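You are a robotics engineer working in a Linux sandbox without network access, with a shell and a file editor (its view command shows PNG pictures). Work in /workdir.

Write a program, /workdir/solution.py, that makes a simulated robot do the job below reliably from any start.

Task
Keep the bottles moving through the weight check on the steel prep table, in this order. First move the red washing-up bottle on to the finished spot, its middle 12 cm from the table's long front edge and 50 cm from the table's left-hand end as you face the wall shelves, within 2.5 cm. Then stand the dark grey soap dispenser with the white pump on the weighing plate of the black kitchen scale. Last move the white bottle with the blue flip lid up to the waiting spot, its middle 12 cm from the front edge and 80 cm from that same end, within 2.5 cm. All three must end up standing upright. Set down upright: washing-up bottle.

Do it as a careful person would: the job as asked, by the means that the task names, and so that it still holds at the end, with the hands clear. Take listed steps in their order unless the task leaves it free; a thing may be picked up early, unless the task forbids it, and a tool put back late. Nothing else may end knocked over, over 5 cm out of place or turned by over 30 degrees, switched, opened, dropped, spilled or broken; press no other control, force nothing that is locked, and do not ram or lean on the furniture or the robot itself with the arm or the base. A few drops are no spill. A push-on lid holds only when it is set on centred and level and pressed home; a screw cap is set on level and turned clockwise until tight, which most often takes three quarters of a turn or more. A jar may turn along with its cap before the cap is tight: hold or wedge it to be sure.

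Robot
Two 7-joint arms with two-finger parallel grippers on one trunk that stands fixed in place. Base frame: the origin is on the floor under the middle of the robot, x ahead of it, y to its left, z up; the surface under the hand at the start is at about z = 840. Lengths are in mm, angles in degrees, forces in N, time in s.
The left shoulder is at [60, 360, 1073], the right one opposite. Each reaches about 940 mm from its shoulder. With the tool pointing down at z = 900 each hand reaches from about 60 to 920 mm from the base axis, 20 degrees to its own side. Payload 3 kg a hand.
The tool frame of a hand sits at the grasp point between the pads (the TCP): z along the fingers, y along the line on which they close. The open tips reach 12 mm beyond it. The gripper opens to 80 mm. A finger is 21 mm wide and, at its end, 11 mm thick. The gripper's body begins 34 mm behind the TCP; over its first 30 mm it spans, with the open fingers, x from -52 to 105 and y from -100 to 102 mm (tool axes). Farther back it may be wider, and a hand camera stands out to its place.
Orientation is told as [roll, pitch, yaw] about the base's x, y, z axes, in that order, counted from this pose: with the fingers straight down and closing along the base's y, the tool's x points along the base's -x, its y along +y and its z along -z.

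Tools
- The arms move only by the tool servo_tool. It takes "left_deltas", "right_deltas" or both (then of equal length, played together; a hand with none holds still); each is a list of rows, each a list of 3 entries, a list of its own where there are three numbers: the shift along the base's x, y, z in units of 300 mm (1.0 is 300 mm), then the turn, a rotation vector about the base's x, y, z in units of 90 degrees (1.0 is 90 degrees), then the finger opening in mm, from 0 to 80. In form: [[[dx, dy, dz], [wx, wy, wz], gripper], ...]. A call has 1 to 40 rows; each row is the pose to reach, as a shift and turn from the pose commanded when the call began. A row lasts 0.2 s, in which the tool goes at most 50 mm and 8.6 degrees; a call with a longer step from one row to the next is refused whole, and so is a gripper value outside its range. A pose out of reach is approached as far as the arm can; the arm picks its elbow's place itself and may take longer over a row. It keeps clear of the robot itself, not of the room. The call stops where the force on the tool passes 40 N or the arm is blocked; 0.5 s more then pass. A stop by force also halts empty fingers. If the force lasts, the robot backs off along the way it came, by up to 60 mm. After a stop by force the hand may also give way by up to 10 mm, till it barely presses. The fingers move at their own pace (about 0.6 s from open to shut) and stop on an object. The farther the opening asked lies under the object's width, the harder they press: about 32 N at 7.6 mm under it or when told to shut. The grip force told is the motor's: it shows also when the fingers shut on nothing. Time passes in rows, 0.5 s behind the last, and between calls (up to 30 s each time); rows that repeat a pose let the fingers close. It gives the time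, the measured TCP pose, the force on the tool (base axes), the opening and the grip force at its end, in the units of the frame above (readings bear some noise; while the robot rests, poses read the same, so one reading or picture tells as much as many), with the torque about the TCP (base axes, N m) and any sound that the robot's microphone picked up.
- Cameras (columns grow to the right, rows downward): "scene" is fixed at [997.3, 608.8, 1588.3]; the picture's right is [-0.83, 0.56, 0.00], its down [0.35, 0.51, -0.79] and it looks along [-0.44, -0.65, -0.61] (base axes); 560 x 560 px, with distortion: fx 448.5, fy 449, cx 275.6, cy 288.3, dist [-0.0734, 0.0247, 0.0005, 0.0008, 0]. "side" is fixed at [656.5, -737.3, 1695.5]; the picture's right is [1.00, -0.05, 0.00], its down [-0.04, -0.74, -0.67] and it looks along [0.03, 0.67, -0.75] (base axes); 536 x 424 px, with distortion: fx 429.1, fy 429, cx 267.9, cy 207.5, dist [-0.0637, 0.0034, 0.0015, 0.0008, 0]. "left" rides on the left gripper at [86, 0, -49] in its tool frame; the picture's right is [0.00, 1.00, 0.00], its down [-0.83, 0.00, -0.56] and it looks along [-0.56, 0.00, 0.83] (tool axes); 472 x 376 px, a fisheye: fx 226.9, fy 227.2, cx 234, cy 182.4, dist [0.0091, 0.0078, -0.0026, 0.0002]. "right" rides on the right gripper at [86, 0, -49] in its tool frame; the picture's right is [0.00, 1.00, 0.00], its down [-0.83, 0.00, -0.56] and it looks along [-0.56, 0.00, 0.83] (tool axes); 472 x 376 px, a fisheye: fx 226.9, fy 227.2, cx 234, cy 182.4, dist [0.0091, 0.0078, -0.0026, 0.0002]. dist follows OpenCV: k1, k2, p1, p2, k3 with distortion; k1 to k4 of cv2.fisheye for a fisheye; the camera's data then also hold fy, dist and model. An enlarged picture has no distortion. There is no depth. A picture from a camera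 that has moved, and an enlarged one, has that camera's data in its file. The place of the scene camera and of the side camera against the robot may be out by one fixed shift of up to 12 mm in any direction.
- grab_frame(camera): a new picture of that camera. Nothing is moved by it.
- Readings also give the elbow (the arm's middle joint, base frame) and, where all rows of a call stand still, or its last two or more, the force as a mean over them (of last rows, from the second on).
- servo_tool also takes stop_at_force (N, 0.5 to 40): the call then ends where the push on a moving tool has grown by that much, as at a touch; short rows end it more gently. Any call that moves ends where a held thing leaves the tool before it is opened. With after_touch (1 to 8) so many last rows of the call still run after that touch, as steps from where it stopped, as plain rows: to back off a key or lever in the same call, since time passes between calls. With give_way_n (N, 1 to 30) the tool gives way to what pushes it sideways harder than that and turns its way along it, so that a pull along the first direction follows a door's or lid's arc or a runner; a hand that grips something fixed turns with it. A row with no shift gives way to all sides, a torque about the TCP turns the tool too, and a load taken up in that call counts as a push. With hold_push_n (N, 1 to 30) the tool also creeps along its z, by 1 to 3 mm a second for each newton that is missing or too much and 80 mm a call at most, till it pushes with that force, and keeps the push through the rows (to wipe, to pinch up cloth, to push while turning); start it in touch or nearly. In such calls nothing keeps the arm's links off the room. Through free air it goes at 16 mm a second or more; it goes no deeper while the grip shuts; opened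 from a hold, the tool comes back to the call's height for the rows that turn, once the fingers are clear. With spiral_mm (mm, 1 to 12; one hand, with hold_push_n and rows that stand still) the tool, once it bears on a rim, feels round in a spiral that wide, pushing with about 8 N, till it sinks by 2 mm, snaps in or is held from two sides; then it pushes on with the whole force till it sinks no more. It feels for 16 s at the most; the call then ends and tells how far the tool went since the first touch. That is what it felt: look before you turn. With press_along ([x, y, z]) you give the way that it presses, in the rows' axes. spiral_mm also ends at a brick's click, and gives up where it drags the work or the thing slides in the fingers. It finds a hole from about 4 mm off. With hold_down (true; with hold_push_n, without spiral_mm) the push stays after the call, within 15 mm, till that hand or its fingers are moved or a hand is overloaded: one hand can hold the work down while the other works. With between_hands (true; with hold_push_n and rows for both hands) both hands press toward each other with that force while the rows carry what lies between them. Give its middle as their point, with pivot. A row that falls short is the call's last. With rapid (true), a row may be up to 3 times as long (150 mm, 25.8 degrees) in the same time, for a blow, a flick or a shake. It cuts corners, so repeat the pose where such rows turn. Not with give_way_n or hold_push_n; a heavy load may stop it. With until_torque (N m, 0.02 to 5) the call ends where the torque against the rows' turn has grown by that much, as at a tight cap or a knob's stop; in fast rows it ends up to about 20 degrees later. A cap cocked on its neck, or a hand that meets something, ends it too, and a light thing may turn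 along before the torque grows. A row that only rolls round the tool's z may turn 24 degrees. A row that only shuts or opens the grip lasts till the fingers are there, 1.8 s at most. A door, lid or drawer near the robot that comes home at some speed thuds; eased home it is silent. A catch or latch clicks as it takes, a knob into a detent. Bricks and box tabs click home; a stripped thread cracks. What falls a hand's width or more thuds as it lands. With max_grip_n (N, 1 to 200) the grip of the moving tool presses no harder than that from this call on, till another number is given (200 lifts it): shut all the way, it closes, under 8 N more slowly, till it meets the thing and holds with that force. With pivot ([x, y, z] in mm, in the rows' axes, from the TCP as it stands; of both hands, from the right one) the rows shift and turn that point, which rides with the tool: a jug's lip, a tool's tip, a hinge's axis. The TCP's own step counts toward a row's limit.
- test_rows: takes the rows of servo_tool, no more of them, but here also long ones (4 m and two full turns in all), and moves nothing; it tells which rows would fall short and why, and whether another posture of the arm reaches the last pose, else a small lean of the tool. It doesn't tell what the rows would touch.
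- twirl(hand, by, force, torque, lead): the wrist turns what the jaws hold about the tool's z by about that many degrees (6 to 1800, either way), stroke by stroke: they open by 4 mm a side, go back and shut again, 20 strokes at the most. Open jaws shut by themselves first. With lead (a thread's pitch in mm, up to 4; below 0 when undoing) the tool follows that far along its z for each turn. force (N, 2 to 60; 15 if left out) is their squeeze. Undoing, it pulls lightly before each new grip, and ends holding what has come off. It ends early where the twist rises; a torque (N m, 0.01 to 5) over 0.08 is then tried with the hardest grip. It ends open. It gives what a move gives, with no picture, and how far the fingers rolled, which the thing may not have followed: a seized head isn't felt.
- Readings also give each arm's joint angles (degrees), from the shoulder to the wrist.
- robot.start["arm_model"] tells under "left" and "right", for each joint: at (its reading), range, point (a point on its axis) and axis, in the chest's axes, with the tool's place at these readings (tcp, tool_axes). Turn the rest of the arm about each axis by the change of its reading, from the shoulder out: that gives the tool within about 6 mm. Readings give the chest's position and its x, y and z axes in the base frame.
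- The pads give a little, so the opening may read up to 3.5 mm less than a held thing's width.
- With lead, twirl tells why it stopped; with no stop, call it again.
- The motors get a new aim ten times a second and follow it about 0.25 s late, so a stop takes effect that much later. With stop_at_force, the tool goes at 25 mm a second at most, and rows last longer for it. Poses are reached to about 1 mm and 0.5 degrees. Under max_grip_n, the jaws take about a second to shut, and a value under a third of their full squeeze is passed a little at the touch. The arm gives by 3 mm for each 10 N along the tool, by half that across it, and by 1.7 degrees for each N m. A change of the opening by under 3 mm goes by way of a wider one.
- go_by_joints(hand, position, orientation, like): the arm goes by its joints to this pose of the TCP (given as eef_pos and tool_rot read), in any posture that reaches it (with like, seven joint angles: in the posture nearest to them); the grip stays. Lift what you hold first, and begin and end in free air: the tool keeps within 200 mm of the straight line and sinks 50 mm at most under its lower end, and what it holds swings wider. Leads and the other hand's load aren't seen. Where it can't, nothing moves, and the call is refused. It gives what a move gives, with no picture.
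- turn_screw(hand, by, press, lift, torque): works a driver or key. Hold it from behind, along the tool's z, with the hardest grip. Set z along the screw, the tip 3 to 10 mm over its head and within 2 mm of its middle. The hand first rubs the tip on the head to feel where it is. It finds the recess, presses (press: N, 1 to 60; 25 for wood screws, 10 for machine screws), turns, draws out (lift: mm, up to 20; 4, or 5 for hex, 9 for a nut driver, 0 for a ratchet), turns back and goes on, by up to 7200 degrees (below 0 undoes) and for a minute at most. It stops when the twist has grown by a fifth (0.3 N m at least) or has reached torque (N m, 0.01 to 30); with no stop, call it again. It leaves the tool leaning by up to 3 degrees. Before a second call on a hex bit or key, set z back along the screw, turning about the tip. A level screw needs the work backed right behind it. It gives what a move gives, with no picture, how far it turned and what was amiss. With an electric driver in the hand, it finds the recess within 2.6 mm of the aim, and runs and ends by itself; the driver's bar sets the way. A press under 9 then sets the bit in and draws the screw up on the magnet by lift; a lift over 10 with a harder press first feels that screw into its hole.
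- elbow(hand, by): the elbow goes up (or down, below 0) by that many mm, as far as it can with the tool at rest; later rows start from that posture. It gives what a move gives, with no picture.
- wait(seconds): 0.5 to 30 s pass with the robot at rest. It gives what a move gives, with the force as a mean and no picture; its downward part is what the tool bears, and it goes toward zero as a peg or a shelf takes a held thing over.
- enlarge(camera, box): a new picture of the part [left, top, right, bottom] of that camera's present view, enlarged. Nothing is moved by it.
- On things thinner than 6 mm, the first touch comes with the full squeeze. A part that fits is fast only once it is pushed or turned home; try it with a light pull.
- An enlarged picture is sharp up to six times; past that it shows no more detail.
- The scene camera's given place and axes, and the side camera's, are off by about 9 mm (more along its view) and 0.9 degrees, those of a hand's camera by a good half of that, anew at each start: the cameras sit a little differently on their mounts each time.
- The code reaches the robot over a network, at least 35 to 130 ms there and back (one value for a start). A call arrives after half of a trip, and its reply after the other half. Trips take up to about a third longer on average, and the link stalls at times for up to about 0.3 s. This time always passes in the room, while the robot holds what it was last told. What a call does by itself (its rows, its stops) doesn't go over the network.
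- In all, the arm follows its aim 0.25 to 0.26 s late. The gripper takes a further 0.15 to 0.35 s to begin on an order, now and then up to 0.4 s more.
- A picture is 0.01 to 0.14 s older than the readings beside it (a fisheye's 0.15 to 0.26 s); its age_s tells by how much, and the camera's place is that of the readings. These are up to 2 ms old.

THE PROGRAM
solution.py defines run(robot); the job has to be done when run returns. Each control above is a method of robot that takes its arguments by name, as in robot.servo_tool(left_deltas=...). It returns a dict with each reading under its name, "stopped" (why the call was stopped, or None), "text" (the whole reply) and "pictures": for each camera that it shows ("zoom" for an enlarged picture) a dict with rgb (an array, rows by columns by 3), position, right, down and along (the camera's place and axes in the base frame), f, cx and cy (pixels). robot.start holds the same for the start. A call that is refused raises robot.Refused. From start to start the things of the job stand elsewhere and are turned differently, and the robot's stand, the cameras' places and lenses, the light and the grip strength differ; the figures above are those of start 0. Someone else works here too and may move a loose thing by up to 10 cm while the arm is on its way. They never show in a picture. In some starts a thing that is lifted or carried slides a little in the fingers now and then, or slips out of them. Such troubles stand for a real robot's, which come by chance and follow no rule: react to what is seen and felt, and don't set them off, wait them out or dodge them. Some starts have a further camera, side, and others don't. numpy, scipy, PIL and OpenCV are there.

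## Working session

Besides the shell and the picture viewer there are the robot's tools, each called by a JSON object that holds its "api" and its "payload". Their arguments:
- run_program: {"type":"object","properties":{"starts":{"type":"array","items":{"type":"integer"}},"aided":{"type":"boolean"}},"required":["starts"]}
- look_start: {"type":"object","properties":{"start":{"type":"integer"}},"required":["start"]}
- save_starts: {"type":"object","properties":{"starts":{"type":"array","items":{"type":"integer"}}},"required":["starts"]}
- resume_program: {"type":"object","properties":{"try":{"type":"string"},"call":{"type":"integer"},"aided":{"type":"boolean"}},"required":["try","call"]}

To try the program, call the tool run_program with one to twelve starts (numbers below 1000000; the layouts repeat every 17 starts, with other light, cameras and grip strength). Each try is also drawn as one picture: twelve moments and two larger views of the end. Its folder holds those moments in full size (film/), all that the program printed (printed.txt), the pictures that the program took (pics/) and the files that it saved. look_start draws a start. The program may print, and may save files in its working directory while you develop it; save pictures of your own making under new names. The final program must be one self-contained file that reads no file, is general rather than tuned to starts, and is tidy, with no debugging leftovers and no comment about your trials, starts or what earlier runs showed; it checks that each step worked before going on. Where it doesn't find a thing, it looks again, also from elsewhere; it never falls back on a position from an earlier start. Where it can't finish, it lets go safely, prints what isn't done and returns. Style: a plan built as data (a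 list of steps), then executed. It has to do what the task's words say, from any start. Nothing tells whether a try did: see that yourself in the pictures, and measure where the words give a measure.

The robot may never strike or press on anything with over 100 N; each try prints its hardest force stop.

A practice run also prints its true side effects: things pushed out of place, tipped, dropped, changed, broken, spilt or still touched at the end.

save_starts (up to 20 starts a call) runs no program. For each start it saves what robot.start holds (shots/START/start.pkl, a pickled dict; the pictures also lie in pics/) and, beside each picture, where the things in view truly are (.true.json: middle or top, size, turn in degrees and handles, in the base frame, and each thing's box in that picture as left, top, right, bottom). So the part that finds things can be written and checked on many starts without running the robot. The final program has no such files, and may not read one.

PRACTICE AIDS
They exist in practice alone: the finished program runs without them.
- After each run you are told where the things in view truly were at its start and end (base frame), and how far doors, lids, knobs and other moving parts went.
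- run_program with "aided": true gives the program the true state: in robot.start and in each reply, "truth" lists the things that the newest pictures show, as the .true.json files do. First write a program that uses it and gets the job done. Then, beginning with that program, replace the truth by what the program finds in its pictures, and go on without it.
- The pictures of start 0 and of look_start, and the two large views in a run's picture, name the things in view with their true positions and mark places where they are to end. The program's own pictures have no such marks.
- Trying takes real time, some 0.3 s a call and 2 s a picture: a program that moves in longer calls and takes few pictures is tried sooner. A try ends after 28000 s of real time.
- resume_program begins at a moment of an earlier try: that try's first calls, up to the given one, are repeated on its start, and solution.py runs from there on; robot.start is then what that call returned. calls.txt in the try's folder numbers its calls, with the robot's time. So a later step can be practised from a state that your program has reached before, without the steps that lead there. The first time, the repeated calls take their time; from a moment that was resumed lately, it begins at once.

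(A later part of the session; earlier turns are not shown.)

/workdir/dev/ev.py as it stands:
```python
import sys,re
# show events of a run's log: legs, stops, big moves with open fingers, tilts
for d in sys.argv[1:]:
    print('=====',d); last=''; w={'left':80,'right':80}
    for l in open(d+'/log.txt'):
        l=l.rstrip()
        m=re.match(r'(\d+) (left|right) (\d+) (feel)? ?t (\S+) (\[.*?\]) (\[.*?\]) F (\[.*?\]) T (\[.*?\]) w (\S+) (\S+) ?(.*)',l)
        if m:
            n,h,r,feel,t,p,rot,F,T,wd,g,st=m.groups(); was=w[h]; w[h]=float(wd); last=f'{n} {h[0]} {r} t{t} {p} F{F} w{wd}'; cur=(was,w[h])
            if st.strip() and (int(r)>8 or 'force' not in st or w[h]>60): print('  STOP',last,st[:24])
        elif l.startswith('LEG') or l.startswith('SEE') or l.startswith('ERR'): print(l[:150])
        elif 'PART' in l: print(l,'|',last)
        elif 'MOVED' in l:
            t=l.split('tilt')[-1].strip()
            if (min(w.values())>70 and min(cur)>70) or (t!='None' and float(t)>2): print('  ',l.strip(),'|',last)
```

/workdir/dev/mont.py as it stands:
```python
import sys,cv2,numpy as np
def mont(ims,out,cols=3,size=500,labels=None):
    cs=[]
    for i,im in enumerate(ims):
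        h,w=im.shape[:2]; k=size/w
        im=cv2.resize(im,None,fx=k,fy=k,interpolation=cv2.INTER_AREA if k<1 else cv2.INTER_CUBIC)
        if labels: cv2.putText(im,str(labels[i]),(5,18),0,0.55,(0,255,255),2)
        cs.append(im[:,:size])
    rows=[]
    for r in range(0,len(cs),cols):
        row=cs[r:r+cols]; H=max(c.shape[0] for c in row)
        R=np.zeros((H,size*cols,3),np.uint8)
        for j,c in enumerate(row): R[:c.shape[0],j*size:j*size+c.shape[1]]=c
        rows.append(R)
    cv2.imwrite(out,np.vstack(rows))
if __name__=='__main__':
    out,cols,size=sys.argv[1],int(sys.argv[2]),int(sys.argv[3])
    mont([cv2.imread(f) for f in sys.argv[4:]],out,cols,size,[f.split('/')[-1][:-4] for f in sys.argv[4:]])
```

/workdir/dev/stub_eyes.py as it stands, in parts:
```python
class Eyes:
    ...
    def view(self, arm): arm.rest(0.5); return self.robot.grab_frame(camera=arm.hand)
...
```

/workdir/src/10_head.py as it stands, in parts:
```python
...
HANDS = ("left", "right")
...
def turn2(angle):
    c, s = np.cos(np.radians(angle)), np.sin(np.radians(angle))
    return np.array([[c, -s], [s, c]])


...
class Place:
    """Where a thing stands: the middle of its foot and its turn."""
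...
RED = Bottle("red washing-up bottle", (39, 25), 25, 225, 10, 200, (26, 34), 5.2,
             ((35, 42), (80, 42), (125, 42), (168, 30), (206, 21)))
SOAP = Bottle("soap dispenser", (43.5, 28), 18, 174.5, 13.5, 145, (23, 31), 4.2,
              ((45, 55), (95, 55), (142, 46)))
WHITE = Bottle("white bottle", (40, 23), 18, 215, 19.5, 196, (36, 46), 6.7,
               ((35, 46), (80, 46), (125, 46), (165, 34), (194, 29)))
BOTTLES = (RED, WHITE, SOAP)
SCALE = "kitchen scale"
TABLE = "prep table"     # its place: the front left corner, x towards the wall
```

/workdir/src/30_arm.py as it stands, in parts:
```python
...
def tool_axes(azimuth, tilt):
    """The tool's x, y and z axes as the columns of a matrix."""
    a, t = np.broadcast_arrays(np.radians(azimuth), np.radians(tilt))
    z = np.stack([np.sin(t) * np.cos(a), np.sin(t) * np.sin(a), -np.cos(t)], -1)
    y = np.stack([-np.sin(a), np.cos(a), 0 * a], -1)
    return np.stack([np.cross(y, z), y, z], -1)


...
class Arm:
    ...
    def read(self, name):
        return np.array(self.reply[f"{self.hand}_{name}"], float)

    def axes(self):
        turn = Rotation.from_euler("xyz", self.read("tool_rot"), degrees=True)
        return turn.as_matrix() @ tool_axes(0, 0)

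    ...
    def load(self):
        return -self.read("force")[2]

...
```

```bash
cd /workdir; python3 dev/ev.py runs/009_start{8,10,13,14,16} | cut -c1-190; python3 dev/ev.py runs/009_start{2,9,12,15} | grep -v "LEG\|PART"; grep -h -i "sound" runs/00[789]*/log.txt | head -5
```

```text
===== runs/009_start8
LEG ('red w', 'left', 0, 125, [[708, 102, 0], [630, 190, 0]]) 0.3s
LEG ('soap ', 'right', 30, 386, [[716, -136, 70], [761, -166, 40], [911, -196, 40]]) 1.1s
      PART soap pump 0.2 1.5 | 72 r 3 t121.0 [716.3, -136.7, 999.4] F[-0.2, -0.3, 1.6] w25.5
      PART soap pump 1.5 1.1 | 72 r 3 t121.0 [716.3, -136.7, 999.4] F[-0.2, -0.3, 1.6] w25.5
      PART soap pump 1.1 -0.0 | 75 r 3 t125.4 [715.8, -136.7, 997.7] F[-0.1, 0.4, 0.2] w79.8
LEG ('soap ', 'right', 30, 386, [[716, -136, 70], [761, -166, 40], [911, -196, 40]]) 1.1s
  STOP 100 r 12 t165.8 [911.0, -194.7, 1006.1] F[-0.2, -0.9, -2.4] w26.5 stopped in row 6 (right 
LEG ('white', 'right', 0, 266, [[607, -357, -45], [630, -110, -45]]) 0.5s
  STOP 130 r 31 t212.9 [610.7, -322.3, 1046.3] F[0.3, 1.1, 1.2] w42.4 stopped in row 6 (right 
LEG ('white', 'right', 0, 229, [[611, -320, -43], [630, -110, -43]]) 0.4s
  STOP 147 r 27 t233.5 [611.7, -311.8, 1046.3] F[0.0, 1.2, 0.3] w41.6 stopped in row 2 (right 
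LEG ('white', 'right', 0, 217, [[611, -312, -41], [630, -110, -41]]) 0.5s
LEG ('white', 'right', 0, 218, [[610, -312, -40], [630, -110, -40]]) 0.3s
===== runs/009_start10
LEG ('red w', 'left', 0, 161, [[715, 119, 0], [630, 240, 0]]) 0.4s
LEG ('soap ', 'right', 30, 475, [[565, -109, 30], [910, -139, 30]]) 1.2s
  STOP 74 r 21 t121.9 [627.6, -113.3, 999.1] F[-0.9, -1.5, 0.0] w30.5 stopped in row 9 (right 
      PART soap pump -0.0 0.9 | 74 r 21 t121.9 [627.6, -113.3, 999.1] F[-0.9, -1.5, 0.0] w30.5
      PART soap pump 0.9 -0.0 | 76 r 3 t124.8 [627.6, -113.1, 998.3] F[-0.4, 0.3, 0.2] w79.9
LEG ('soap ', 'right', 42, 393, [[624, -118, 53], [909, -133, 53]]) 1.2s
  STOP 99 r 23 t162.4 [806.8, -127.6, 1014.2] F[-0.1, -0.5, -4.3] w26.4 stopped in row 12 (right
  STOP 104 r 14 t172.4 [909.6, -133.0, 1011.6] F[-0.7, 0.1, -2.3] w26.5 stopped in row 6 (right 
LEG ('white', 'right', 0, 502, [[722, -515, -45], [630, -60, -45]]) 0.6s
LEG ('white', 'right', 0, 501, [[720, -515, -43], [630, -60, -43]]) 0.6s
LEG ('white', 'right', 0, 501, [[721, -515, -42], [630, -60, -42]]) 0.6s
  STOP 167 r 18 t270.5 [655.8, -188.2, 1047.9] F[0.4, 0.2, -0.7] w42.5 stopped in row 3 (right 
LEG ('white', 'right', 0, 152, [[655, -190, -42], [630, -60, -42]]) 0.3s
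LEG ('white', 'right', 0, 151, [[654, -189, -38], [630, -60, -38]]) 0.3s
===== runs/009_start13
LEG ('red w', 'left', 0, 192, [[568, 40, 0], [630, 190, 0]]) 0.4s
LEG ('soap ', 'right', 0, 1049, [[589, -78, 82], [679, -168, 157]]) 3.3s
LEG ('soap ', 'right', 42, 307, [[679, -168, -23], [919, -183, -23]]) 1.3s
  STOP 103 r 12 t183.8 [918.8, -183.9, 1004.2] F[0.2, 0.6, -2.7] w26.6 stopped in row 6 (right 
LEG ('white', 'right', 0, 255, [[572, -324, -45], [630, -110, -45]]) 0.5s
  STOP 133 r 28 t231.0 [579.1, -300.1, 1046.9] F[-0.5, -0.1, -0.1] w41.2 stopped in row 4 (right 
LEG ('white', 'right', 0, 218, [[579, -299, -42], [630, -110, -42]]) 0.5s
===== runs/009_start14
LEG ('red w', 'left', 0, 89, [[576, 179, 0], [630, 240, 0]]) 0.3s
LEG ('white', 'right', 0, 157, [[675, -287, -45], [675, -332, -45], [620, -390, -45]]) 5.4s
LEG ('soap ', 'right', 0, 1055, [[567, -264, 72], [687, -144, 57]]) 2.9s
LEG ('soap ', 'right', 42, 318, [[686, -144, 56], [836, -129, 56], [911, -144, 56]]) 1.1s
  STOP 118 r 24 t209.0 [910.6, -144.4, 1015.1] F[0.2, -0.2, -4.3] w26.5 stopped in row 24 (right
  STOP 120 r 12 t211.7 [910.5, -144.2, 1010.2] F[0.6, -0.2, -2.4] w26.5 stopped in row 4 (right 
LEG ('white', 'right', 0, 349, [[620, -390, -43], [630, -60, -43]]) 0.5s
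===== runs/009_start16
LEG ('red w', 'left', 20, 489, [[718, -50, -105], [733, 10, -105], [733, 130, -105], [630, 240, -105]]) 0.9s
LEG ('soap ', 'left', 0, 1145, [[639, 61, -16], [714, -14, -121]]) 4.0s
LEG ('soap ', 'right', 42, 395, [[715, -15, 59], [730, -90, 59], [745, -105, 59], [880, -120, 59], [910, -135, 59]]) 1.3s
  STOP 101 r 10 t187.7 [717.9, -28.1, 997.6] F[0.2, -0.2, 0.1] w28.5 stopped in row 3 (right 
LEG ('soap ', 'right', 42, 371, [[718, -28, 44], [718, -88, 44], [733, -103, 44], [913, -133, 44]]) 1.2s
  STOP 128 r 12 t236.2 [912.2, -133.0, 1003.3] F[-0.6, -0.4, -2.1] w27.1 stopped in row 6 (right 
LEG ('white', 'right', 0, 292, [[692, -312, -45], [630, -60, -45]]) 0.4s
===== runs/009_start2
  STOP 81 r 12 t138.5 [946.3, -157.0, 1004.9] F[0.5, 0.1, -2.4] w27.3 stopped in row 6 (right 
===== runs/009_start9
  STOP 81 r 12 t138.8 [909.5, -140.4, 1004.2] F[0.6, 0.5, -3.5] w27.0 stopped in row 6 (right 
===== runs/009_start12
  STOP 81 r 12 t147.8 [942.7, -185.9, 1004.1] F[-0.1, -0.2, -2.8] w27.3 stopped in row 5 (right 
===== runs/009_start15
  STOP 102 r 11 t171.3 [946.6, -184.4, 1003.9] F[0.2, -1.0, -2.2] w26.7 stopped in row 5 (right 
```

```bash
cd /workdir; grep -h MOVED runs/00[89]*/log.txt | grep -v "washing-up\|soap disp\|cream cleaner" | sort | uniq -c | sort -rn | head; python3 - <<'E'
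import glob,json,collections
c=collections.Counter()
for f in sorted(glob.glob('runs/00[789]*/v*.json')):
    d=json.load(open(f)); c[tuple(d['stack'][1:4])]+=1
print(c)
print(d.keys(), {k:v for k,v in d.items() if k!='truth'})
print(d['truth'].get('kitchen scale'), list(d['truth']))
E
python3 dev/mont.py viz/m1.jpg 4 472 $(for s in 8 12 15 2; do ls runs/009_start$s/v*.png | head -4; done)
```

```text
Counter({('survey', 'run', 'run'): 308, ('glance', 'reach_for', 'perform'): 200, ('glance', 'perform', 'carry_out'): 85})
dict_keys(['position', 'right', 'down', 'along', 'f', 'cx', 'cy', 'fy', 'dist', 'model', 'age_s', 'hand', 'tcp', 'rot', 'width', 'truth', 'stack', 't', 'other']) {'position': [546.0, -430.4, 1341.4], 'right': [-0.0016, 1.0, -0.0005], 'down': [0.9129, 0.0016, 0.4083], 'along': [0.4083, 0.0001, -0.9129], 'f': 226.9, 'cx': 234.0, 'cy': 182.4, 'fy': 227.2, 'dist': [0.0091, 0.0078, -0.0026, 0.0002], 'model': 'fisheye', 'age_s': 0.225, 'hand': 'right', 'tcp': [621.3, -430.8, 1278.0], 'rot': [-0.2, 10.1, 0.1], 'width': 79.7, 'stack': ['view', 'survey', 'run', 'run'], 't': 224.7, 'other': [640.3, 551.2, 1239.5]}
{'name': 'kitchen scale', 'centre': [900.0, -140.0, 849.0], 'size': [170.0, 220.0, 18.0], 'yaw': -90.0, 'tilt': 0, 'foot_top_z': [840.0, 858.0]} ['washing-up liquid', 'front of the prep table', 'grey soap dispenser', 'kitchen scale pan', 'cream cleaner', 'cream cleaner flip lid', 'soap pump', 'sink plug', 'scrubbing brush', 'sponge', 'kitchen scale tare button', 'tomato', 'kitchen scale', 'steel pan', 'clear tub lid', 'lemon', 'measuring jug', 'spray bottle trigger', 'spray bottle', 'lid']
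```

View /workdir/viz/m1.jpg

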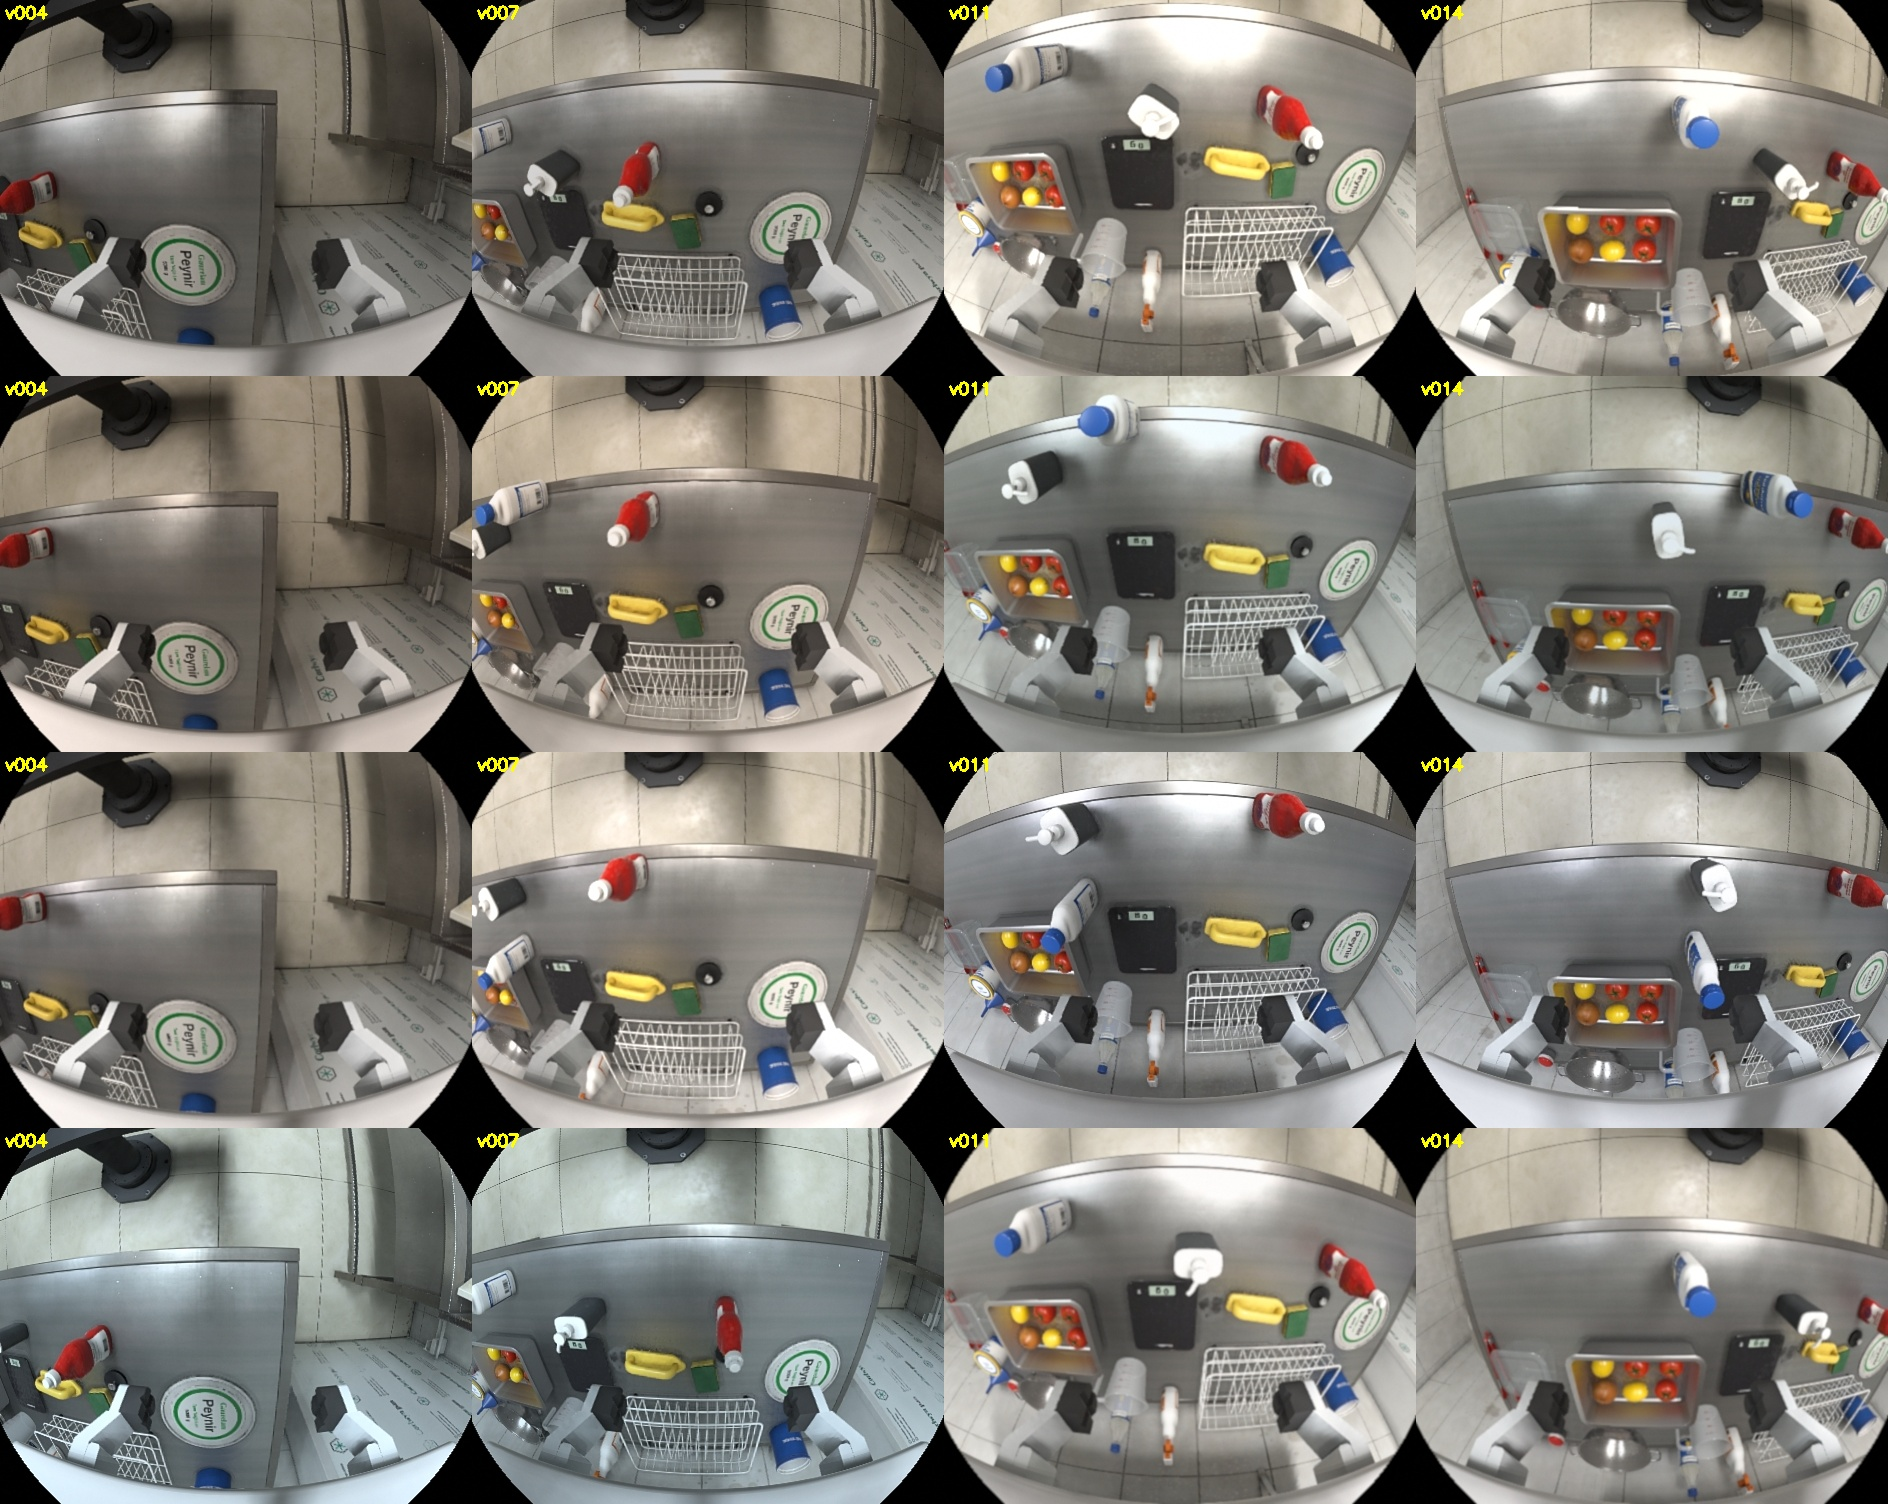

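```bash
cd /workdir; cat > dev/data.py <<'E'
import glob,json,cv2,numpy as np,pickle,os
RUNS=sorted(glob.glob('/workdir/runs/00[789]_start*'),key=lambda d:int(d.split('start')[-1]))
def shots(run):
    out=[]
    for f in sorted(glob.glob(run+'/v*.json')):
        d=json.load(open(f)); d['rgb']=cv2.imread(f[:-4]+'png')[:,:,::-1].copy(); d['file']=f; out.append(d)
    return out
E
python3 - <<'E'
import sys; sys.path.insert(0,'dev')
from data import *; from mont import mont
ims=[];lab=[]
for r in RUNS[:12]:
    S=shots(r); s=int(r.split('start')[-1])
    st=pickle.load(open(f'shots/{s}/start.pkl','rb'))
    for h in ('left','right'):
        L=[np.array(st['pictures'][h]['rgb'])]+[d['rgb'] for d in S if d['hand']==h][:2]
        m=np.max([l.max(2) for l in L],0)
        ims.append(cv2.cvtColor(m[225:330,80:390],cv2.COLOR_GRAY2BGR)); lab.append(f'{s}{h[0]}')
mont(ims,'viz/m1.jpg',4,465,lab)
E
```

```text
(no output)
```

View /workdir/viz/m1.jpg

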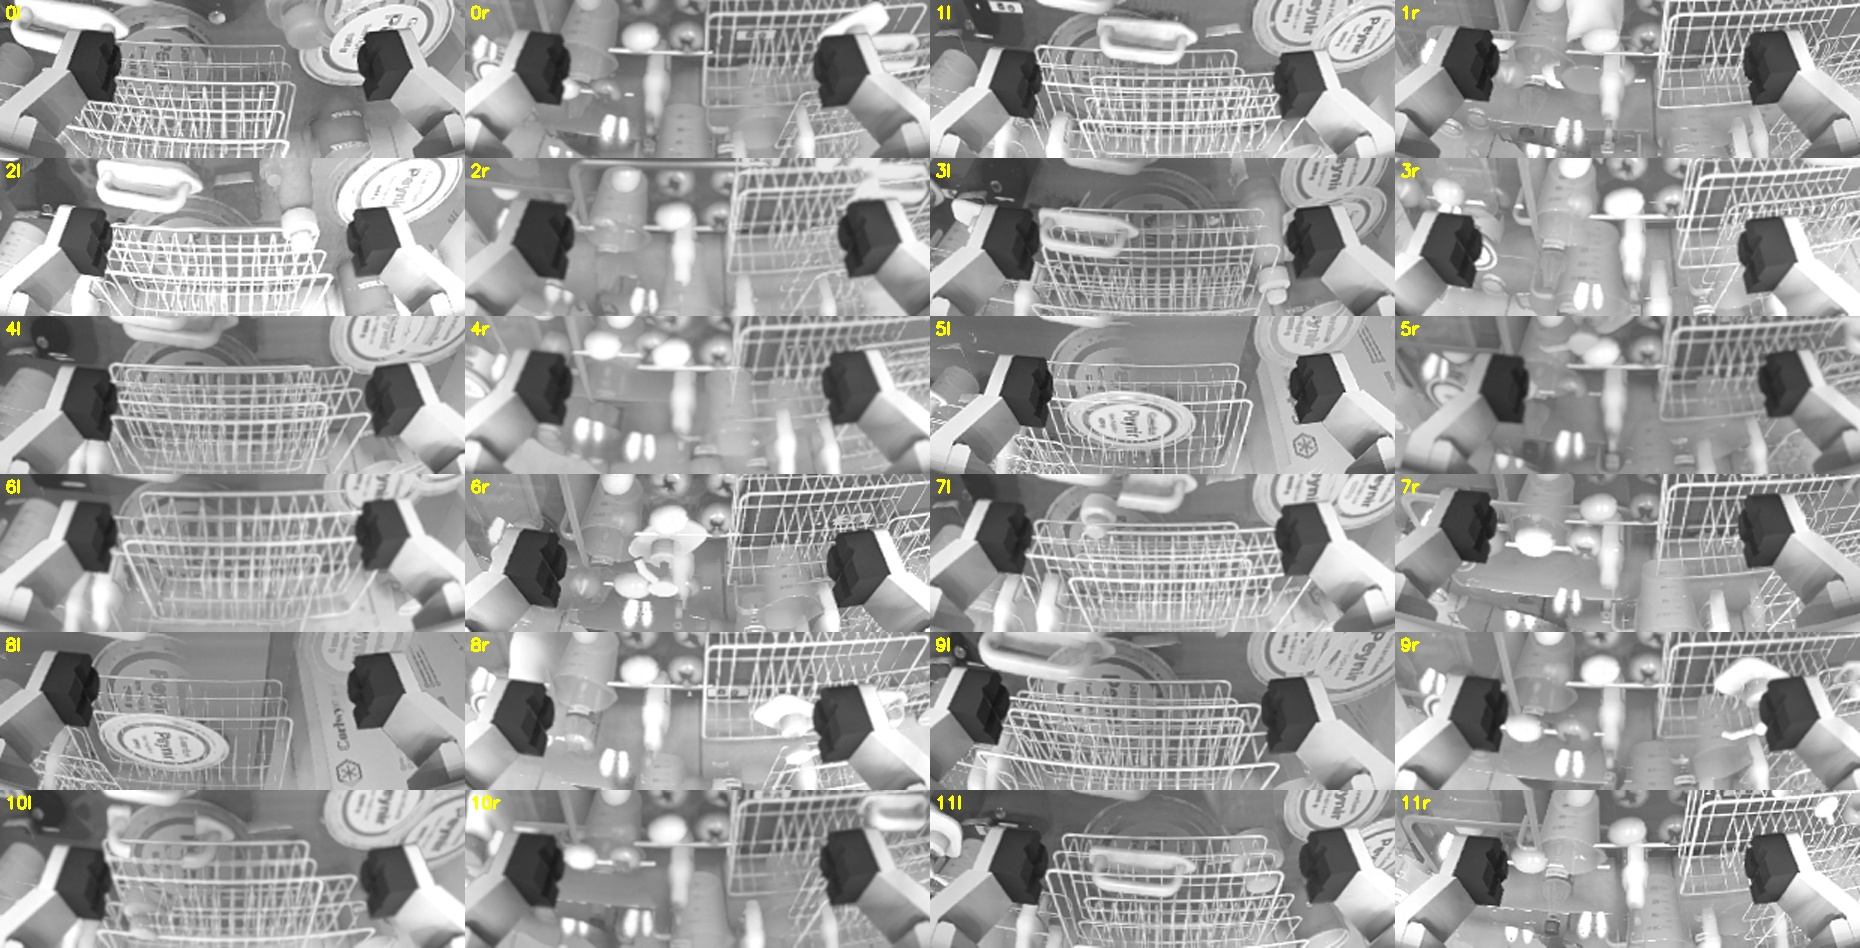

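```bash
cd /workdir; python3 - <<'E'
import sys; sys.path.insert(0,'dev')
from data import *
from scipy import ndimage
from scipy.spatial.transform import Rotation
out=[]
def pads(m):
    res=[]
    sm=cv2.GaussianBlur(m.astype(np.float32),(0,0),7)
    for c in (135,334):
        win=np.s_[273-45:273+45,c-40:c+40]
        iy,ix=np.unravel_index(sm[win].argmin(),sm[win].shape)
        b=cv2.morphologyEx((m[win]<sm[win].min()+32).astype(np.uint8),cv2.MORPH_OPEN,np.ones((7,7)))
        lab,_=ndimage.label(b); k=lab==lab[iy,ix]
        cy,cx=ndimage.center_of_mass(k); res+= [cx+c-40,cy+273-45,k.sum()]
    return res
for r in RUNS:
    S=shots(r); s=int(r.split('start')[-1])
    st=pickle.load(open(f'shots/{s}/start.pkl','rb'))
    for h in ('left','right'):
        D=[d for d in S if d['hand']==h]
        L=[np.array(st['pictures'][h]['rgb'])]+[d['rgb'] for d in D]
        a=pads(np.max([l.max(2) for l in L[:3]],0)); b=pads(np.max([l.max(2) for l in L[1:3]],0)); c=pads(np.max([l.max(2) for l in L],0))
        d=D[0]; R=Rotation.from_euler('xyz',d['rot'],degrees=True).as_matrix()@np.diag([-1,1,-1.])
        print(s,h[0],np.round(a,1),np.round(np.array(b)-a,1)[[0,1,3,4]],np.round(np.array(c)-a,1)[[0,1,3,4]],np.round((np.array(d['position'])-d['tcp'])@R,1),np.round(np.array(d['along'])@R,3),d['cx'],d['f'])
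        out.append(a)
out=np.array(out); print(out.mean(0),out.std(0))
E
```

```text
0 l [ 143.7  267.8 1228.   334.8  267.3 1236. ] [-15.  -12.   -0.3   0.1] [ 0.1 -0.2 -0.1 -0. ] [ 86.7   0.9 -49.2] [-0.564  0.001  0.826] 234.0 226.9
0 r [ 132.4  269.  1276.   328.7  271.  1280. ] [ 0.1  0.1 -0.1 -0.2] [ 0.   0.1  0.1 -0.1] [ 86.4  -0.3 -48.8] [-0.563 -0.     0.826] 234.0 226.9
1 l [ 130.7  262.3 2109.   324.7  280.2 1158. ] [-0.2 -1.6 -0.3 -0.1] [ 7.  17.1  0.2  0.1] [ 85.6  -1.1 -49.7] [-0.562  0.001  0.827] 234.0 226.9
1 r [ 131.2  266.5 1328.   328.9  268.6 1356. ] [ 0.1 -0.1  0.   0. ] [ 0.3  0.  -1.1 -5.3] [ 85.6   0.7 -48.8] [-0.562  0.     0.827] 234.0 226.9
2 l [ 126.8  262.8 2297.   327.2  279.5 1191. ] [ 3.1  1.6 -0.2  0.3] [11.1 16.5 -0.1  0.1] [ 87.1   1.3 -48.9] [-0.562 -0.     0.827] 234.0 226.9
2 r [ 133.3  278.1 1510.   347.4  277.3 1491. ] [ 0.1 -0.3 -0.  -0.3] [ 0.1 -0.1  0.2 -0.2] [ 86.3  -0.5 -49.1] [-0.562  0.     0.827] 234.0 226.9
3 l [ 132.6  262.3 2447.   334.9  279.9 1354. ] [ 1.4 -1.5 -0.5  0.1] [ 2.2 17.9  0.2 -0. ] [ 84.8  -0.3 -49.6] [-0.562 -0.001  0.827] 234.0 226.9
3 r [ 118.7  285.1 1421.   326.3  288.3 1461. ] [ 0.1  0.2 -0.   0. ] [ 0.2  0.1 -0.1 -3.4] [ 86.3   0.7 -48.7] [-0.562 -0.001  0.827] 234.0 226.9
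4 l [ 131.9  262.6 2548.   340.7  279.8 1351. ] [ 0.   0.   0.  -0.1] [ 8.7 19.9  0.3  0.1] [ 86.8   0.9 -49.2] [-0.563  0.001  0.827] 234.0 226.9
4 r [ 133.5  271.7 1328.   335.2  271.6 1329. ] [ 0.2 -0.2 -0.   0.1] [ 0.2 -0.3  0.1 -0. ] [ 86.1  -0.6 -48.9] [-0.563  0.001  0.826] 234.0 226.9
5 l [ 145.5  274.  1269.   336.3  271.9 1225. ] [ -9.1 -15.   -0.2   0.1] [ 0.1  0.1 -0.3  0.2] [ 86.5  -1.4 -49.3] [-0.561 -0.001  0.828] 234.0 226.9
5 r [ 153.7  272.5 1122.   338.   269.1 1111. ] [0.1 0.  0.  0. ] [ 0.  -0.3  0.2  0.2] [ 85.2   0.3 -49.2] [-0.561 -0.     0.828] 234.0 226.9
6 l [ 141.4  265.  1233.   332.8  264.3 1182. ] [ -9.7 -10.9  -0.1   0.2] [-0.1  0.7  0.1 -0.1] [ 86.7   1.  -49.3] [-0.562 -0.001  0.827] 234.0 226.9
6 r [ 128.2  286.4 1551.   340.1  286.7 1556. ] [0. 0. 0. 0.] [-0.2  0.1  0.   0.2] [ 86.4  -0.5 -49. ] [-0.562 -0.     0.827] 234.0 226.9
7 l [ 126.6  255.8 1941.   326.8  267.  1267. ] [-0.   0.1 -0.6  0.4] [ 3.5 10.5 -0.1  0.2] [ 85.1  -0.2 -49.6] [-0.562  0.001  0.827] 234.0 226.9
7 r [ 129.8  258.5 1300.   325.3  261.1 1337. ] [0.1 0.1 0.  0.1] [ 0.2  0.3  0.  -3.9] [ 87.1   0.6 -48.6] [-0.563  0.002  0.826] 234.0 226.9
8 l [ 127.7  261.7 1408.   328.9  262.8 1378. ] [-4.1 -6.5 -0.4  0.6] [-0.1  0.2 -0.1  0. ] [ 86.    1.  -49.3] [-0.561  0.002  0.828] 234.0 226.9
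8 r [ 119.9  281.1 1446.   330.1  284.7 1465. ] [-0.  -0.3 -0.3  0.2] [-0.  -0.1  0.3 -1.7] [ 86.8   0.  -48.9] [-0.561  0.001  0.828] 234.0 226.9
9 l [ 113.7  272.7 1448.   317.8  279.2 1453. ] [-0.  -8.7 -0.6  0. ] [ 0.1  0.7  0.  -0.1] [ 86.1  -1.7 -49.7] [-0.561  0.001  0.827] 234.0 226.9
9 r [ 136.8  278.2 1413.   341.   278.4 1389. ] [ 0.1 -0.3 -0.2 -0.2] [ 0.1  0.4  0.  -0.1] [ 85.4   0.5 -48.9] [-0.562  0.002  0.827] 234.0 226.9
10 l [ 118.1  242.8 1113.   337.   285.  1308. ] [ 1.5 -0.5  0.  -0.2] [18.3 43.1  0.4  0. ] [ 86.8  -0.8 -48.8] [-0.562  0.001  0.827] 234.0 226.9
10 r [ 127.1  277.  1410.   334.4  274.9 1430. ] [ 0.2 -0.5 -0.1  0. ] [-0.1 -0.1 -0.8 -4.4] [ 85.4   0.  -49. ] [-0.562  0.001  0.828] 234.0 226.9
11 l [ 141.4  269.  1795.   344.1  274.2 1421. ] [ -8.3 -11.7  -0.1  -0. ] [-1.5  5.4  0.2  0.1] [ 87.2   0.5 -48.8] [-0.563  0.     0.827] 234.0 226.9
11 r [ 138.4  277.6 1242.   329.3  276.  1240. ] [ 0. -0.  0.  0.] [-0.1  0.2  0.   0. ] [ 85.7  -0.7 -49. ] [-0.562  0.     0.827] 234.0 226.9
12 l [ 127.5  259.2 2158.   336.2  269.2 1298. ] [10.3 11.2 -0.  -0. ] [10.3 11.7  0.1 -0.2] [ 85.4  -1.1 -49.5] [-0.563  0.     0.826] 234.0 226.9
12 r [ 135.7  273.5 1262.   330.8  274.  1263. ] [ 0.  -0.1  0.   0. ] [ 0.3  0.  -0.  -3. ] [ 85.6   1.  -49.1] [-0.563  0.001  0.826] 234.0 226.9
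13 l [ 132.3  271.5 1506.   338.2  273.4 1409. ] [-6.1 -9.5 -0.2 -0. ] [ 0.3  1.7  0.2 -0.2] [ 86.4   1.2 -48.8] [-0.563 -0.001  0.826] 234.0 226.9
13 r [ 153.2  270.7 1055.   334.9  268.1 1046. ] [ 0.   0.  -0.1  0.1] [-0.  -0.3 -0.2  0.2] [ 86.3  -0.6 -49. ] [-0.563 -0.     0.826] 234.0 226.9
14 l [ 135.   260.2 1982.   343.   270.7 1373. ] [-0.4 -1.2 -0.   0. ] [ 6.1 10.8  0.1  0. ] [ 85.2  -0.6 -49.7] [-0.563 -0.     0.826] 234.0 226.9
14 r [ 133.8  279.8 1350.   336.6  278.3 1359. ] [ 0.1 -0.1 -0.  -0. ] [ 0.1  0.  -0.5 -4. ] [ 86.2   0.8 -49.1] [-0.563 -0.     0.826] 234.0 226.9
15 l [ 124.9  267.  1741.   331.1  274.3 1355. ] [-0.9 -0.3 -0.   0. ] [ 4.1  6.7  0.2 -0.2] [ 87.4  -0.7 -48.7] [-0.563 -0.     0.827] 234.0 226.9
15 r [ 136.   266.4 1280.   329.7  266.  1274. ] [0. 0. 0. 0.] [-0.4 -2.1 -0.   0. ] [ 85.4  -0.5 -49.1] [-0.563 -0.     0.827] 234.0 226.9
16 l [ 141.   260.5 1234.   331.1  261.  1236. ] [-7.9 -8.6 -0.1 -0. ] [ 1.  -4.7 -0.  -0.2] [ 85.9  -0.7 -49.6] [-0.564  0.001  0.826] 234.0 226.9
16 r [ 132.6  280.4 1460.   340.1  278.3 1485. ] [ 0.3 -0.1 -0.   0.1] [ 0.1 -0.  -0.2 -3.6] [ 85.5   0.5 -49.3] [-0.564  0.     0.826] 234.0 226.9
[ 132.79710624  269.11187539 1535.61764706  333.60321232  273.8881027
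 1325.5       ] [  8.78641981   9.11370635 387.55629684   6.25982688   7.0564653
 113.50544169]
```

```bash
cd /workdir; cat > src/20_shapes.py <<'E'


# ---------------------------------------------------------------- shapes
# A shape is a list of convex pieces, from the bottom up. Each piece has a
# tone: how it differs from its surroundings in lightness, redness and blueness.

LIGHT, DARK, REDDISH, BLUISH = (1, 0, 0), (-1, 0, 0), (0, 1.5, 0), (0, 0, 2)


def ring(z, half_x, half_y=None, rounding=None, middle=(0, 0)):
    """The outline of a circle or a rounded rectangle at a height."""
    half = np.array([half_x, half_y or half_x])
    rounding = half.min() if rounding is None else rounding
    angle = np.radians(np.arange(9, 360, 18))
    round_ = np.column_stack([np.cos(angle), np.sin(angle)])
    xy = middle + np.sign(round_) * (half - rounding) + rounding * round_
    return np.column_stack([xy, np.full(len(xy), z)])


def stack(tone, *rings):
    return [(np.vstack(pair), tone) for pair in zip(rings, rings[1:])]


def turned(shape, angle):
    return [(np.column_stack([points[:, :2] @ turn2(angle).T, points[:, 2]]), tone)
            for points, tone in shape]


def make_shapes(p):
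    return {
    RED: (stack(REDDISH, ring(0, p['r0x'], p['r0y'],p['r0y']*p['rr']), ring(30, p['r1x'], p['r1y'],p['r1y']*p['rr']), ring(65, p['r2x'], p['r2y'],p['r2y']*p['rr']), ring(95, p['r3x'], p['r3y'],p['r3y']*p['rr']),
                ring(125, p['r4x'], p['r4y'],p['r4y']*p['rr']), ring(160, p['r5x'], p['r5y']), ring(p['rz6'], p['r6']))
          + stack(LIGHT, ring(p['rz6'], p['r7']), ring(p['rz7'], p['r7'])) + stack(LIGHT, ring(211, p['r8']), ring(p['rz8'], p['r8']))),
    WHITE: (stack(LIGHT, *[ring(z, p['w0x'], p['w0y'], p['wr']) for z in (0, 50, 100, p['wz1'])], ring(168, p['w2x'], p['w2y']), ring(p['wz3'], p['w3']))
            + stack(BLUISH, ring(p['wz3'], p['w4']), ring(p['wz4'], p['w4']))),
    SOAP: (stack(DARK, *[ring(z, p['s0x']+d, p['s0y']+d, p['sr']) for z,d in ((0,p['sd0']), (40,p['sd1']), (80,p['sd1']), (p['sz1'],0))])
           + stack(LIGHT, ring(p['sz1'], p['s1x'], p['s1y'], p['sr1']), ring(p['sz2'], p['s1x'], p['s1y'], p['sr1']))
           + stack(LIGHT, ring(126, p['s2']), ring(p['sz3'], p['s2'])) + stack(LIGHT, ring(144, p['s3']), ring(157, p['s3']))
           + stack(LIGHT, ring(p['sz4'], p['s4']), ring(p['sz5'], p['s4']))
           + turned(stack(LIGHT, *[ring(z, p['nl']/2, p['nw'], middle=(p['nl']/2, 0)) for z in (p['nz0'], p['nz1'])]), p['na'])),
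    SCALE: ([piece for x in (-55, 55) for y in (-42, 42) for piece in
             stack(DARK, *[ring(z, p['cx']-55, p['cy']-42, 8, (x, y)) for z in (p['cz0'], 18)])]
            + stack(DARK, *[ring(z, p['cx']-10, 20, 0) for z in (p['cz0'], 18)])
            + stack(DARK, *[ring(z, 20, p['cy']-5, 0) for z in (p['cz0'], 18)])
            + stack(LIGHT, *[ring(18, p['dx'], p['dy'], 1, (p['dm'], p['dn']))] * 2)),
    PADS: [piece for side in (-1, 1) for piece in
           stack(DARK, *[ring(z, p['px'], p['py'], 1, (0, side * p['pm'])) for z in (p['pz0'], p['pz1'])])],
    }
PADS = "finger pads"
P0=dict(r0x=37,r0y=24,r1x=38,r1y=24,r2x=34,r2y=22,r3x=37,r3y=24,r4x=38,r4y=25,r5x=27,r5y=19,r6=13,rz6=193,r7=15,rz7=211,r8=9.5,rz8=225,rr=1,
 w0x=40,w0y=23,wr=18,wz1=145,w2x=30,w2y=20,wz3=188,w3=16.5,w4=19.5,wz4=215,
 s0x=42,s0y=27,sr=14,sd0=0,sd1=1,sz1=119,s1x=42,s1y=27,sr1=14,sz2=126,s2=14,sz3=144,s3=5,sz4=157,s4=13,sz5=174,nl=45,nw=4.5,nz0=157,nz1=167,na=-118,
 cx=110,cy=85,cz0=2,dx=13,dy=31,dm=-88,dn=0,px=10.5,py=5.5,pm=45.5,pz0=-10,pz1=12)
SHAPES=make_shapes(P0)
E
cat > src/22_view.py <<'E'


# ---------------------------------------------------------------- seeing

COARSE, FINE = 8.0, 3.0      # widths of the contrast filters, in pixels
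FAINTEST = np.float32([0.10, 0.04, 0.03])    # contrast that counts, for each part of a tone


def contrast(image, width):
    return image - cv2.GaussianBlur(image, (0, 0), width)


class View:
    """A hand camera's picture, prepared for comparing with shapes."""

    def __init__(self, picture, tool_position, tool_axes, mount_error):
        self.picture, self.mount_error = picture, mount_error
        self.tool_position, self.tool_axes = tool_position, tool_axes
        self.axes = np.array([picture["right"], picture["down"], picture["along"]], float)
        r, g, b = cv2.split(cv2.GaussianBlur(np.float32(picture["rgb"]), (0, 0), 0.6))
        total = r + g + b + 40
        self.tones = cv2.merge([np.log(total), np.maximum(r - np.maximum(g, b), 0) / total,
                                np.maximum(b - np.maximum(r, g), 0) / total])
        self.signs = {w: np.tanh(contrast(self.tones, w) / FAINTEST) for w in (COARSE, FINE)}
        self.lit = cv2.erode(np.uint8(cv2.blur(total, (3, 3)) > 55), np.ones((11, 11))) > 0
        self.clear = self.lit & ~self.covered([(self.from_tool(p), LIGHT) for p, _ in HAND_SHAPE])

    @property
    def position(self):
        return np.array(self.picture["position"]) + self.mount_error @ self.axes

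    def from_tool(self, points):
        return self.tool_position + points @ self.tool_axes.T

    def project(self, points):
        """Pixel positions of points in the base frame."""
        p = self.picture
        local = (points - self.position) @ self.axes.T
        aside = np.hypot(local[..., 0], local[..., 1]) + 1e-6
        angle = np.arctan2(aside, local[..., 2])
        radius = angle * np.polyval([*p["dist"][3::-1], 1], np.minimum(angle, 1.6) ** 2)
        return (p["cx"], p["cy"]) + (radius / aside)[..., None] * local[..., :2] * (p["f"], p["fy"])

    def sample(self, image, points):
        """An image's values at points, and whether these are in clear view."""
        where = np.moveaxis(self.project(points)[..., ::-1], -1, 0)
        return (ndimage.map_coordinates(image, where, order=1),
                ndimage.map_coordinates(self.clear, where, order=0))

    def draw(self, shape, margin):
        """The shape's tones in a window of the picture, and that window."""
        outlines = self.project(np.array([points for points, _ in shape]))
        size = self.lit.shape[::-1]
        low = np.clip(outlines.min(axis=(0, 1)) - margin, 0, size).astype(int)
        high = np.clip(outlines.max(axis=(0, 1)) + margin, 0, size).astype(int)
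        if (high - low).min() < 2:
            return None, None
        canvas = np.zeros((*(3 * (high - low))[::-1], 3), np.int8)
        for outline, (_, tone) in zip(outlines, shape):
            hull = cv2.convexHull(np.int32(((outline - low) * 3 + 1) * 16))
            cv2.fillConvexPoly(canvas, hull, np.multiply(tone, 2).tolist(), shift=4)
        image = cv2.resize(np.float32(canvas), tuple(high - low), interpolation=cv2.INTER_AREA)
        return image / 2, np.s_[low[1]:high[1], low[0]:high[0]]

    def covered(self, shape):
        mask = np.zeros(self.lit.shape, np.uint8)
        for points, _ in shape:
            cv2.fillConvexPoly(mask, cv2.convexHull(np.int32(self.project(points))), 1)
        return cv2.dilate(mask, np.ones((5, 5))) > 0

    def compare(self, shape, width, mask):
        """How much of the shape's outline the picture bears out, and how much it could."""
        image, window = self.draw(shape, 2 * width)
        if image is None:
            return np.zeros(2)
        expected = contrast(image, width) * mask[window][..., None] / width
        return np.array([np.vdot(expected, self.signs[width][window]), np.abs(expected).sum()])


def placed(thing, place):
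    return [(points + (place.x, place.y, place.z), tone)
            for points, tone in turned(SHAPES[thing], place.yaw)]


def climb(score, start, steps, halvings):
    """Moves one value at a time to where the score is highest."""
    best, top = np.array(start, float), score(start)
    for moves in (np.diag(steps) / 2 ** k for k in range(halvings + 1)):
        for _ in range(12):
            before = top
            for move in moves:
                for trial in (best + move, best - move):
                    if (value := score(trial)) > top:
                        best, top = trial, value
                        break
            if top == before:
                break
    return best, top


HAND_SHAPE = ([piece for side in (-1, 1) for piece in
               stack(LIGHT, ring(14, 12, 9, 1, (0, 47 * side)), ring(-10, 13, 12, 1, (0, 50 * side)),
                     ring(-36, 16, 17, 1, (0, 57 * side)))]
              + [piece for y in range(-130, 131, 20) for piece in
                 stack(LIGHT, *[ring(z, 30, 11, 1, (0, y)) for z in (-32, -70)])])
E
cat > dev/vlib.py <<'E'
import sys; sys.path.insert(0,'/workdir/dev')
from data import *
from mont import mont
cv2.setNumThreads(1)
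exec(''.join(open(f).read() for f in sorted(glob.glob('/workdir/src/[0-3]*.py'))))
NAMES={'washing-up liquid':RED,'grey soap dispenser':SOAP,'cream cleaner':WHITE}
def truth_world(T):
    w={}
    for n,b in NAMES.items():
        if n in T: w[b]=Place(*T[n]['centre'][:2],T[n]['yaw'],858. if T[n]['foot_top_z'][0]>850 else 840.)
    p=T['kitchen scale pan']; yaw=p['yaw']+90; w[SCALE]=Place(*(np.array(p['top'][:2])-turn2(yaw)@[18,0]),yaw)
    f=T['front of the prep table']['top']; w[TABLE]=Place(f[0]-130,f[1]+870)
    return w
def mkviews(run,mounts=None):
    S=shots(run); mounts=mounts or {h:np.zeros(3) for h in HANDS}; V=[]
    for d in S:
        R=Rotation.from_euler('xyz',d['rot'],degrees=True).as_matrix()@np.diag([-1,1,-1.])
        v=View(d,np.array(d['tcp']),R,mounts[d['hand']]); v.hand=d['hand']; v.truth=truth_world(d['truth']); v.kind=d['stack'][1:3]; v.d=d; V.append(v)
    return V,mounts
def overlay(v,shapes,k=2,mask=True):
    im=cv2.resize(v.picture['rgb'][:,:,::-1].copy(),None,fx=k,fy=k,interpolation=cv2.INTER_CUBIC)
    if mask:
        m=cv2.resize(np.uint8(v.clear),None,fx=k,fy=k,interpolation=cv2.INTER_NEAREST)
        cv2.drawContours(im,cv2.findContours(m,cv2.RETR_LIST,cv2.CHAIN_APPROX_NONE)[0],-1,(255,0,255),1)
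    for sh in shapes:
        lab=np.zeros(im.shape[:2],np.uint8); tones=list({t for _,t in sh})
        for p,t in sh: cv2.fillConvexPoly(lab,cv2.convexHull(np.int32(((v.project(p)+.5)*k-.5)*16)),tones.index(t)+1,shift=4)
        e=(lab!=np.roll(lab,1,0))|(lab!=np.roll(lab,1,1)); im[e]=(0,255,0)
    return im
E
python3 - <<'E'
exec(open('/workdir/dev/vlib.py').read())
import time
V,M=mkviews(RUNS[0]); t=time.time()
for h in HANDS:
    vs=[v for v in V if v.hand==h][:2]
    def sc(e):
        M[h][:]=e; a=sum(v.compare([(v.from_tool(p),t) for p,t in SHAPES[PADS]],W,v.lit) for v in vs); return a[0]/a[1]
    W=COARSE; e,q=climb(sc,[0,0,0],[4,4,4],1); W=FINE; e,q=climb(sc,e,[1,1,1],2); M[h][:]=e; print(h,e,q,time.time()-t)
mont([overlay(v,[placed(t,v.truth[t]) for t in (*BOTTLES,SCALE)]+[[(v.from_tool(p),t) for p,t in SHAPES[PADS]]]) for v in (V[1],V[2],V[5],V[12])],'viz/m1.jpg',2,944)
E
```

```text
left [-3.75 -1.5  -5.25] 0.27196997 0.48142385482788086
right [ 2.25  3.5  -8.75] 0.27969256 0.9726114273071289
```

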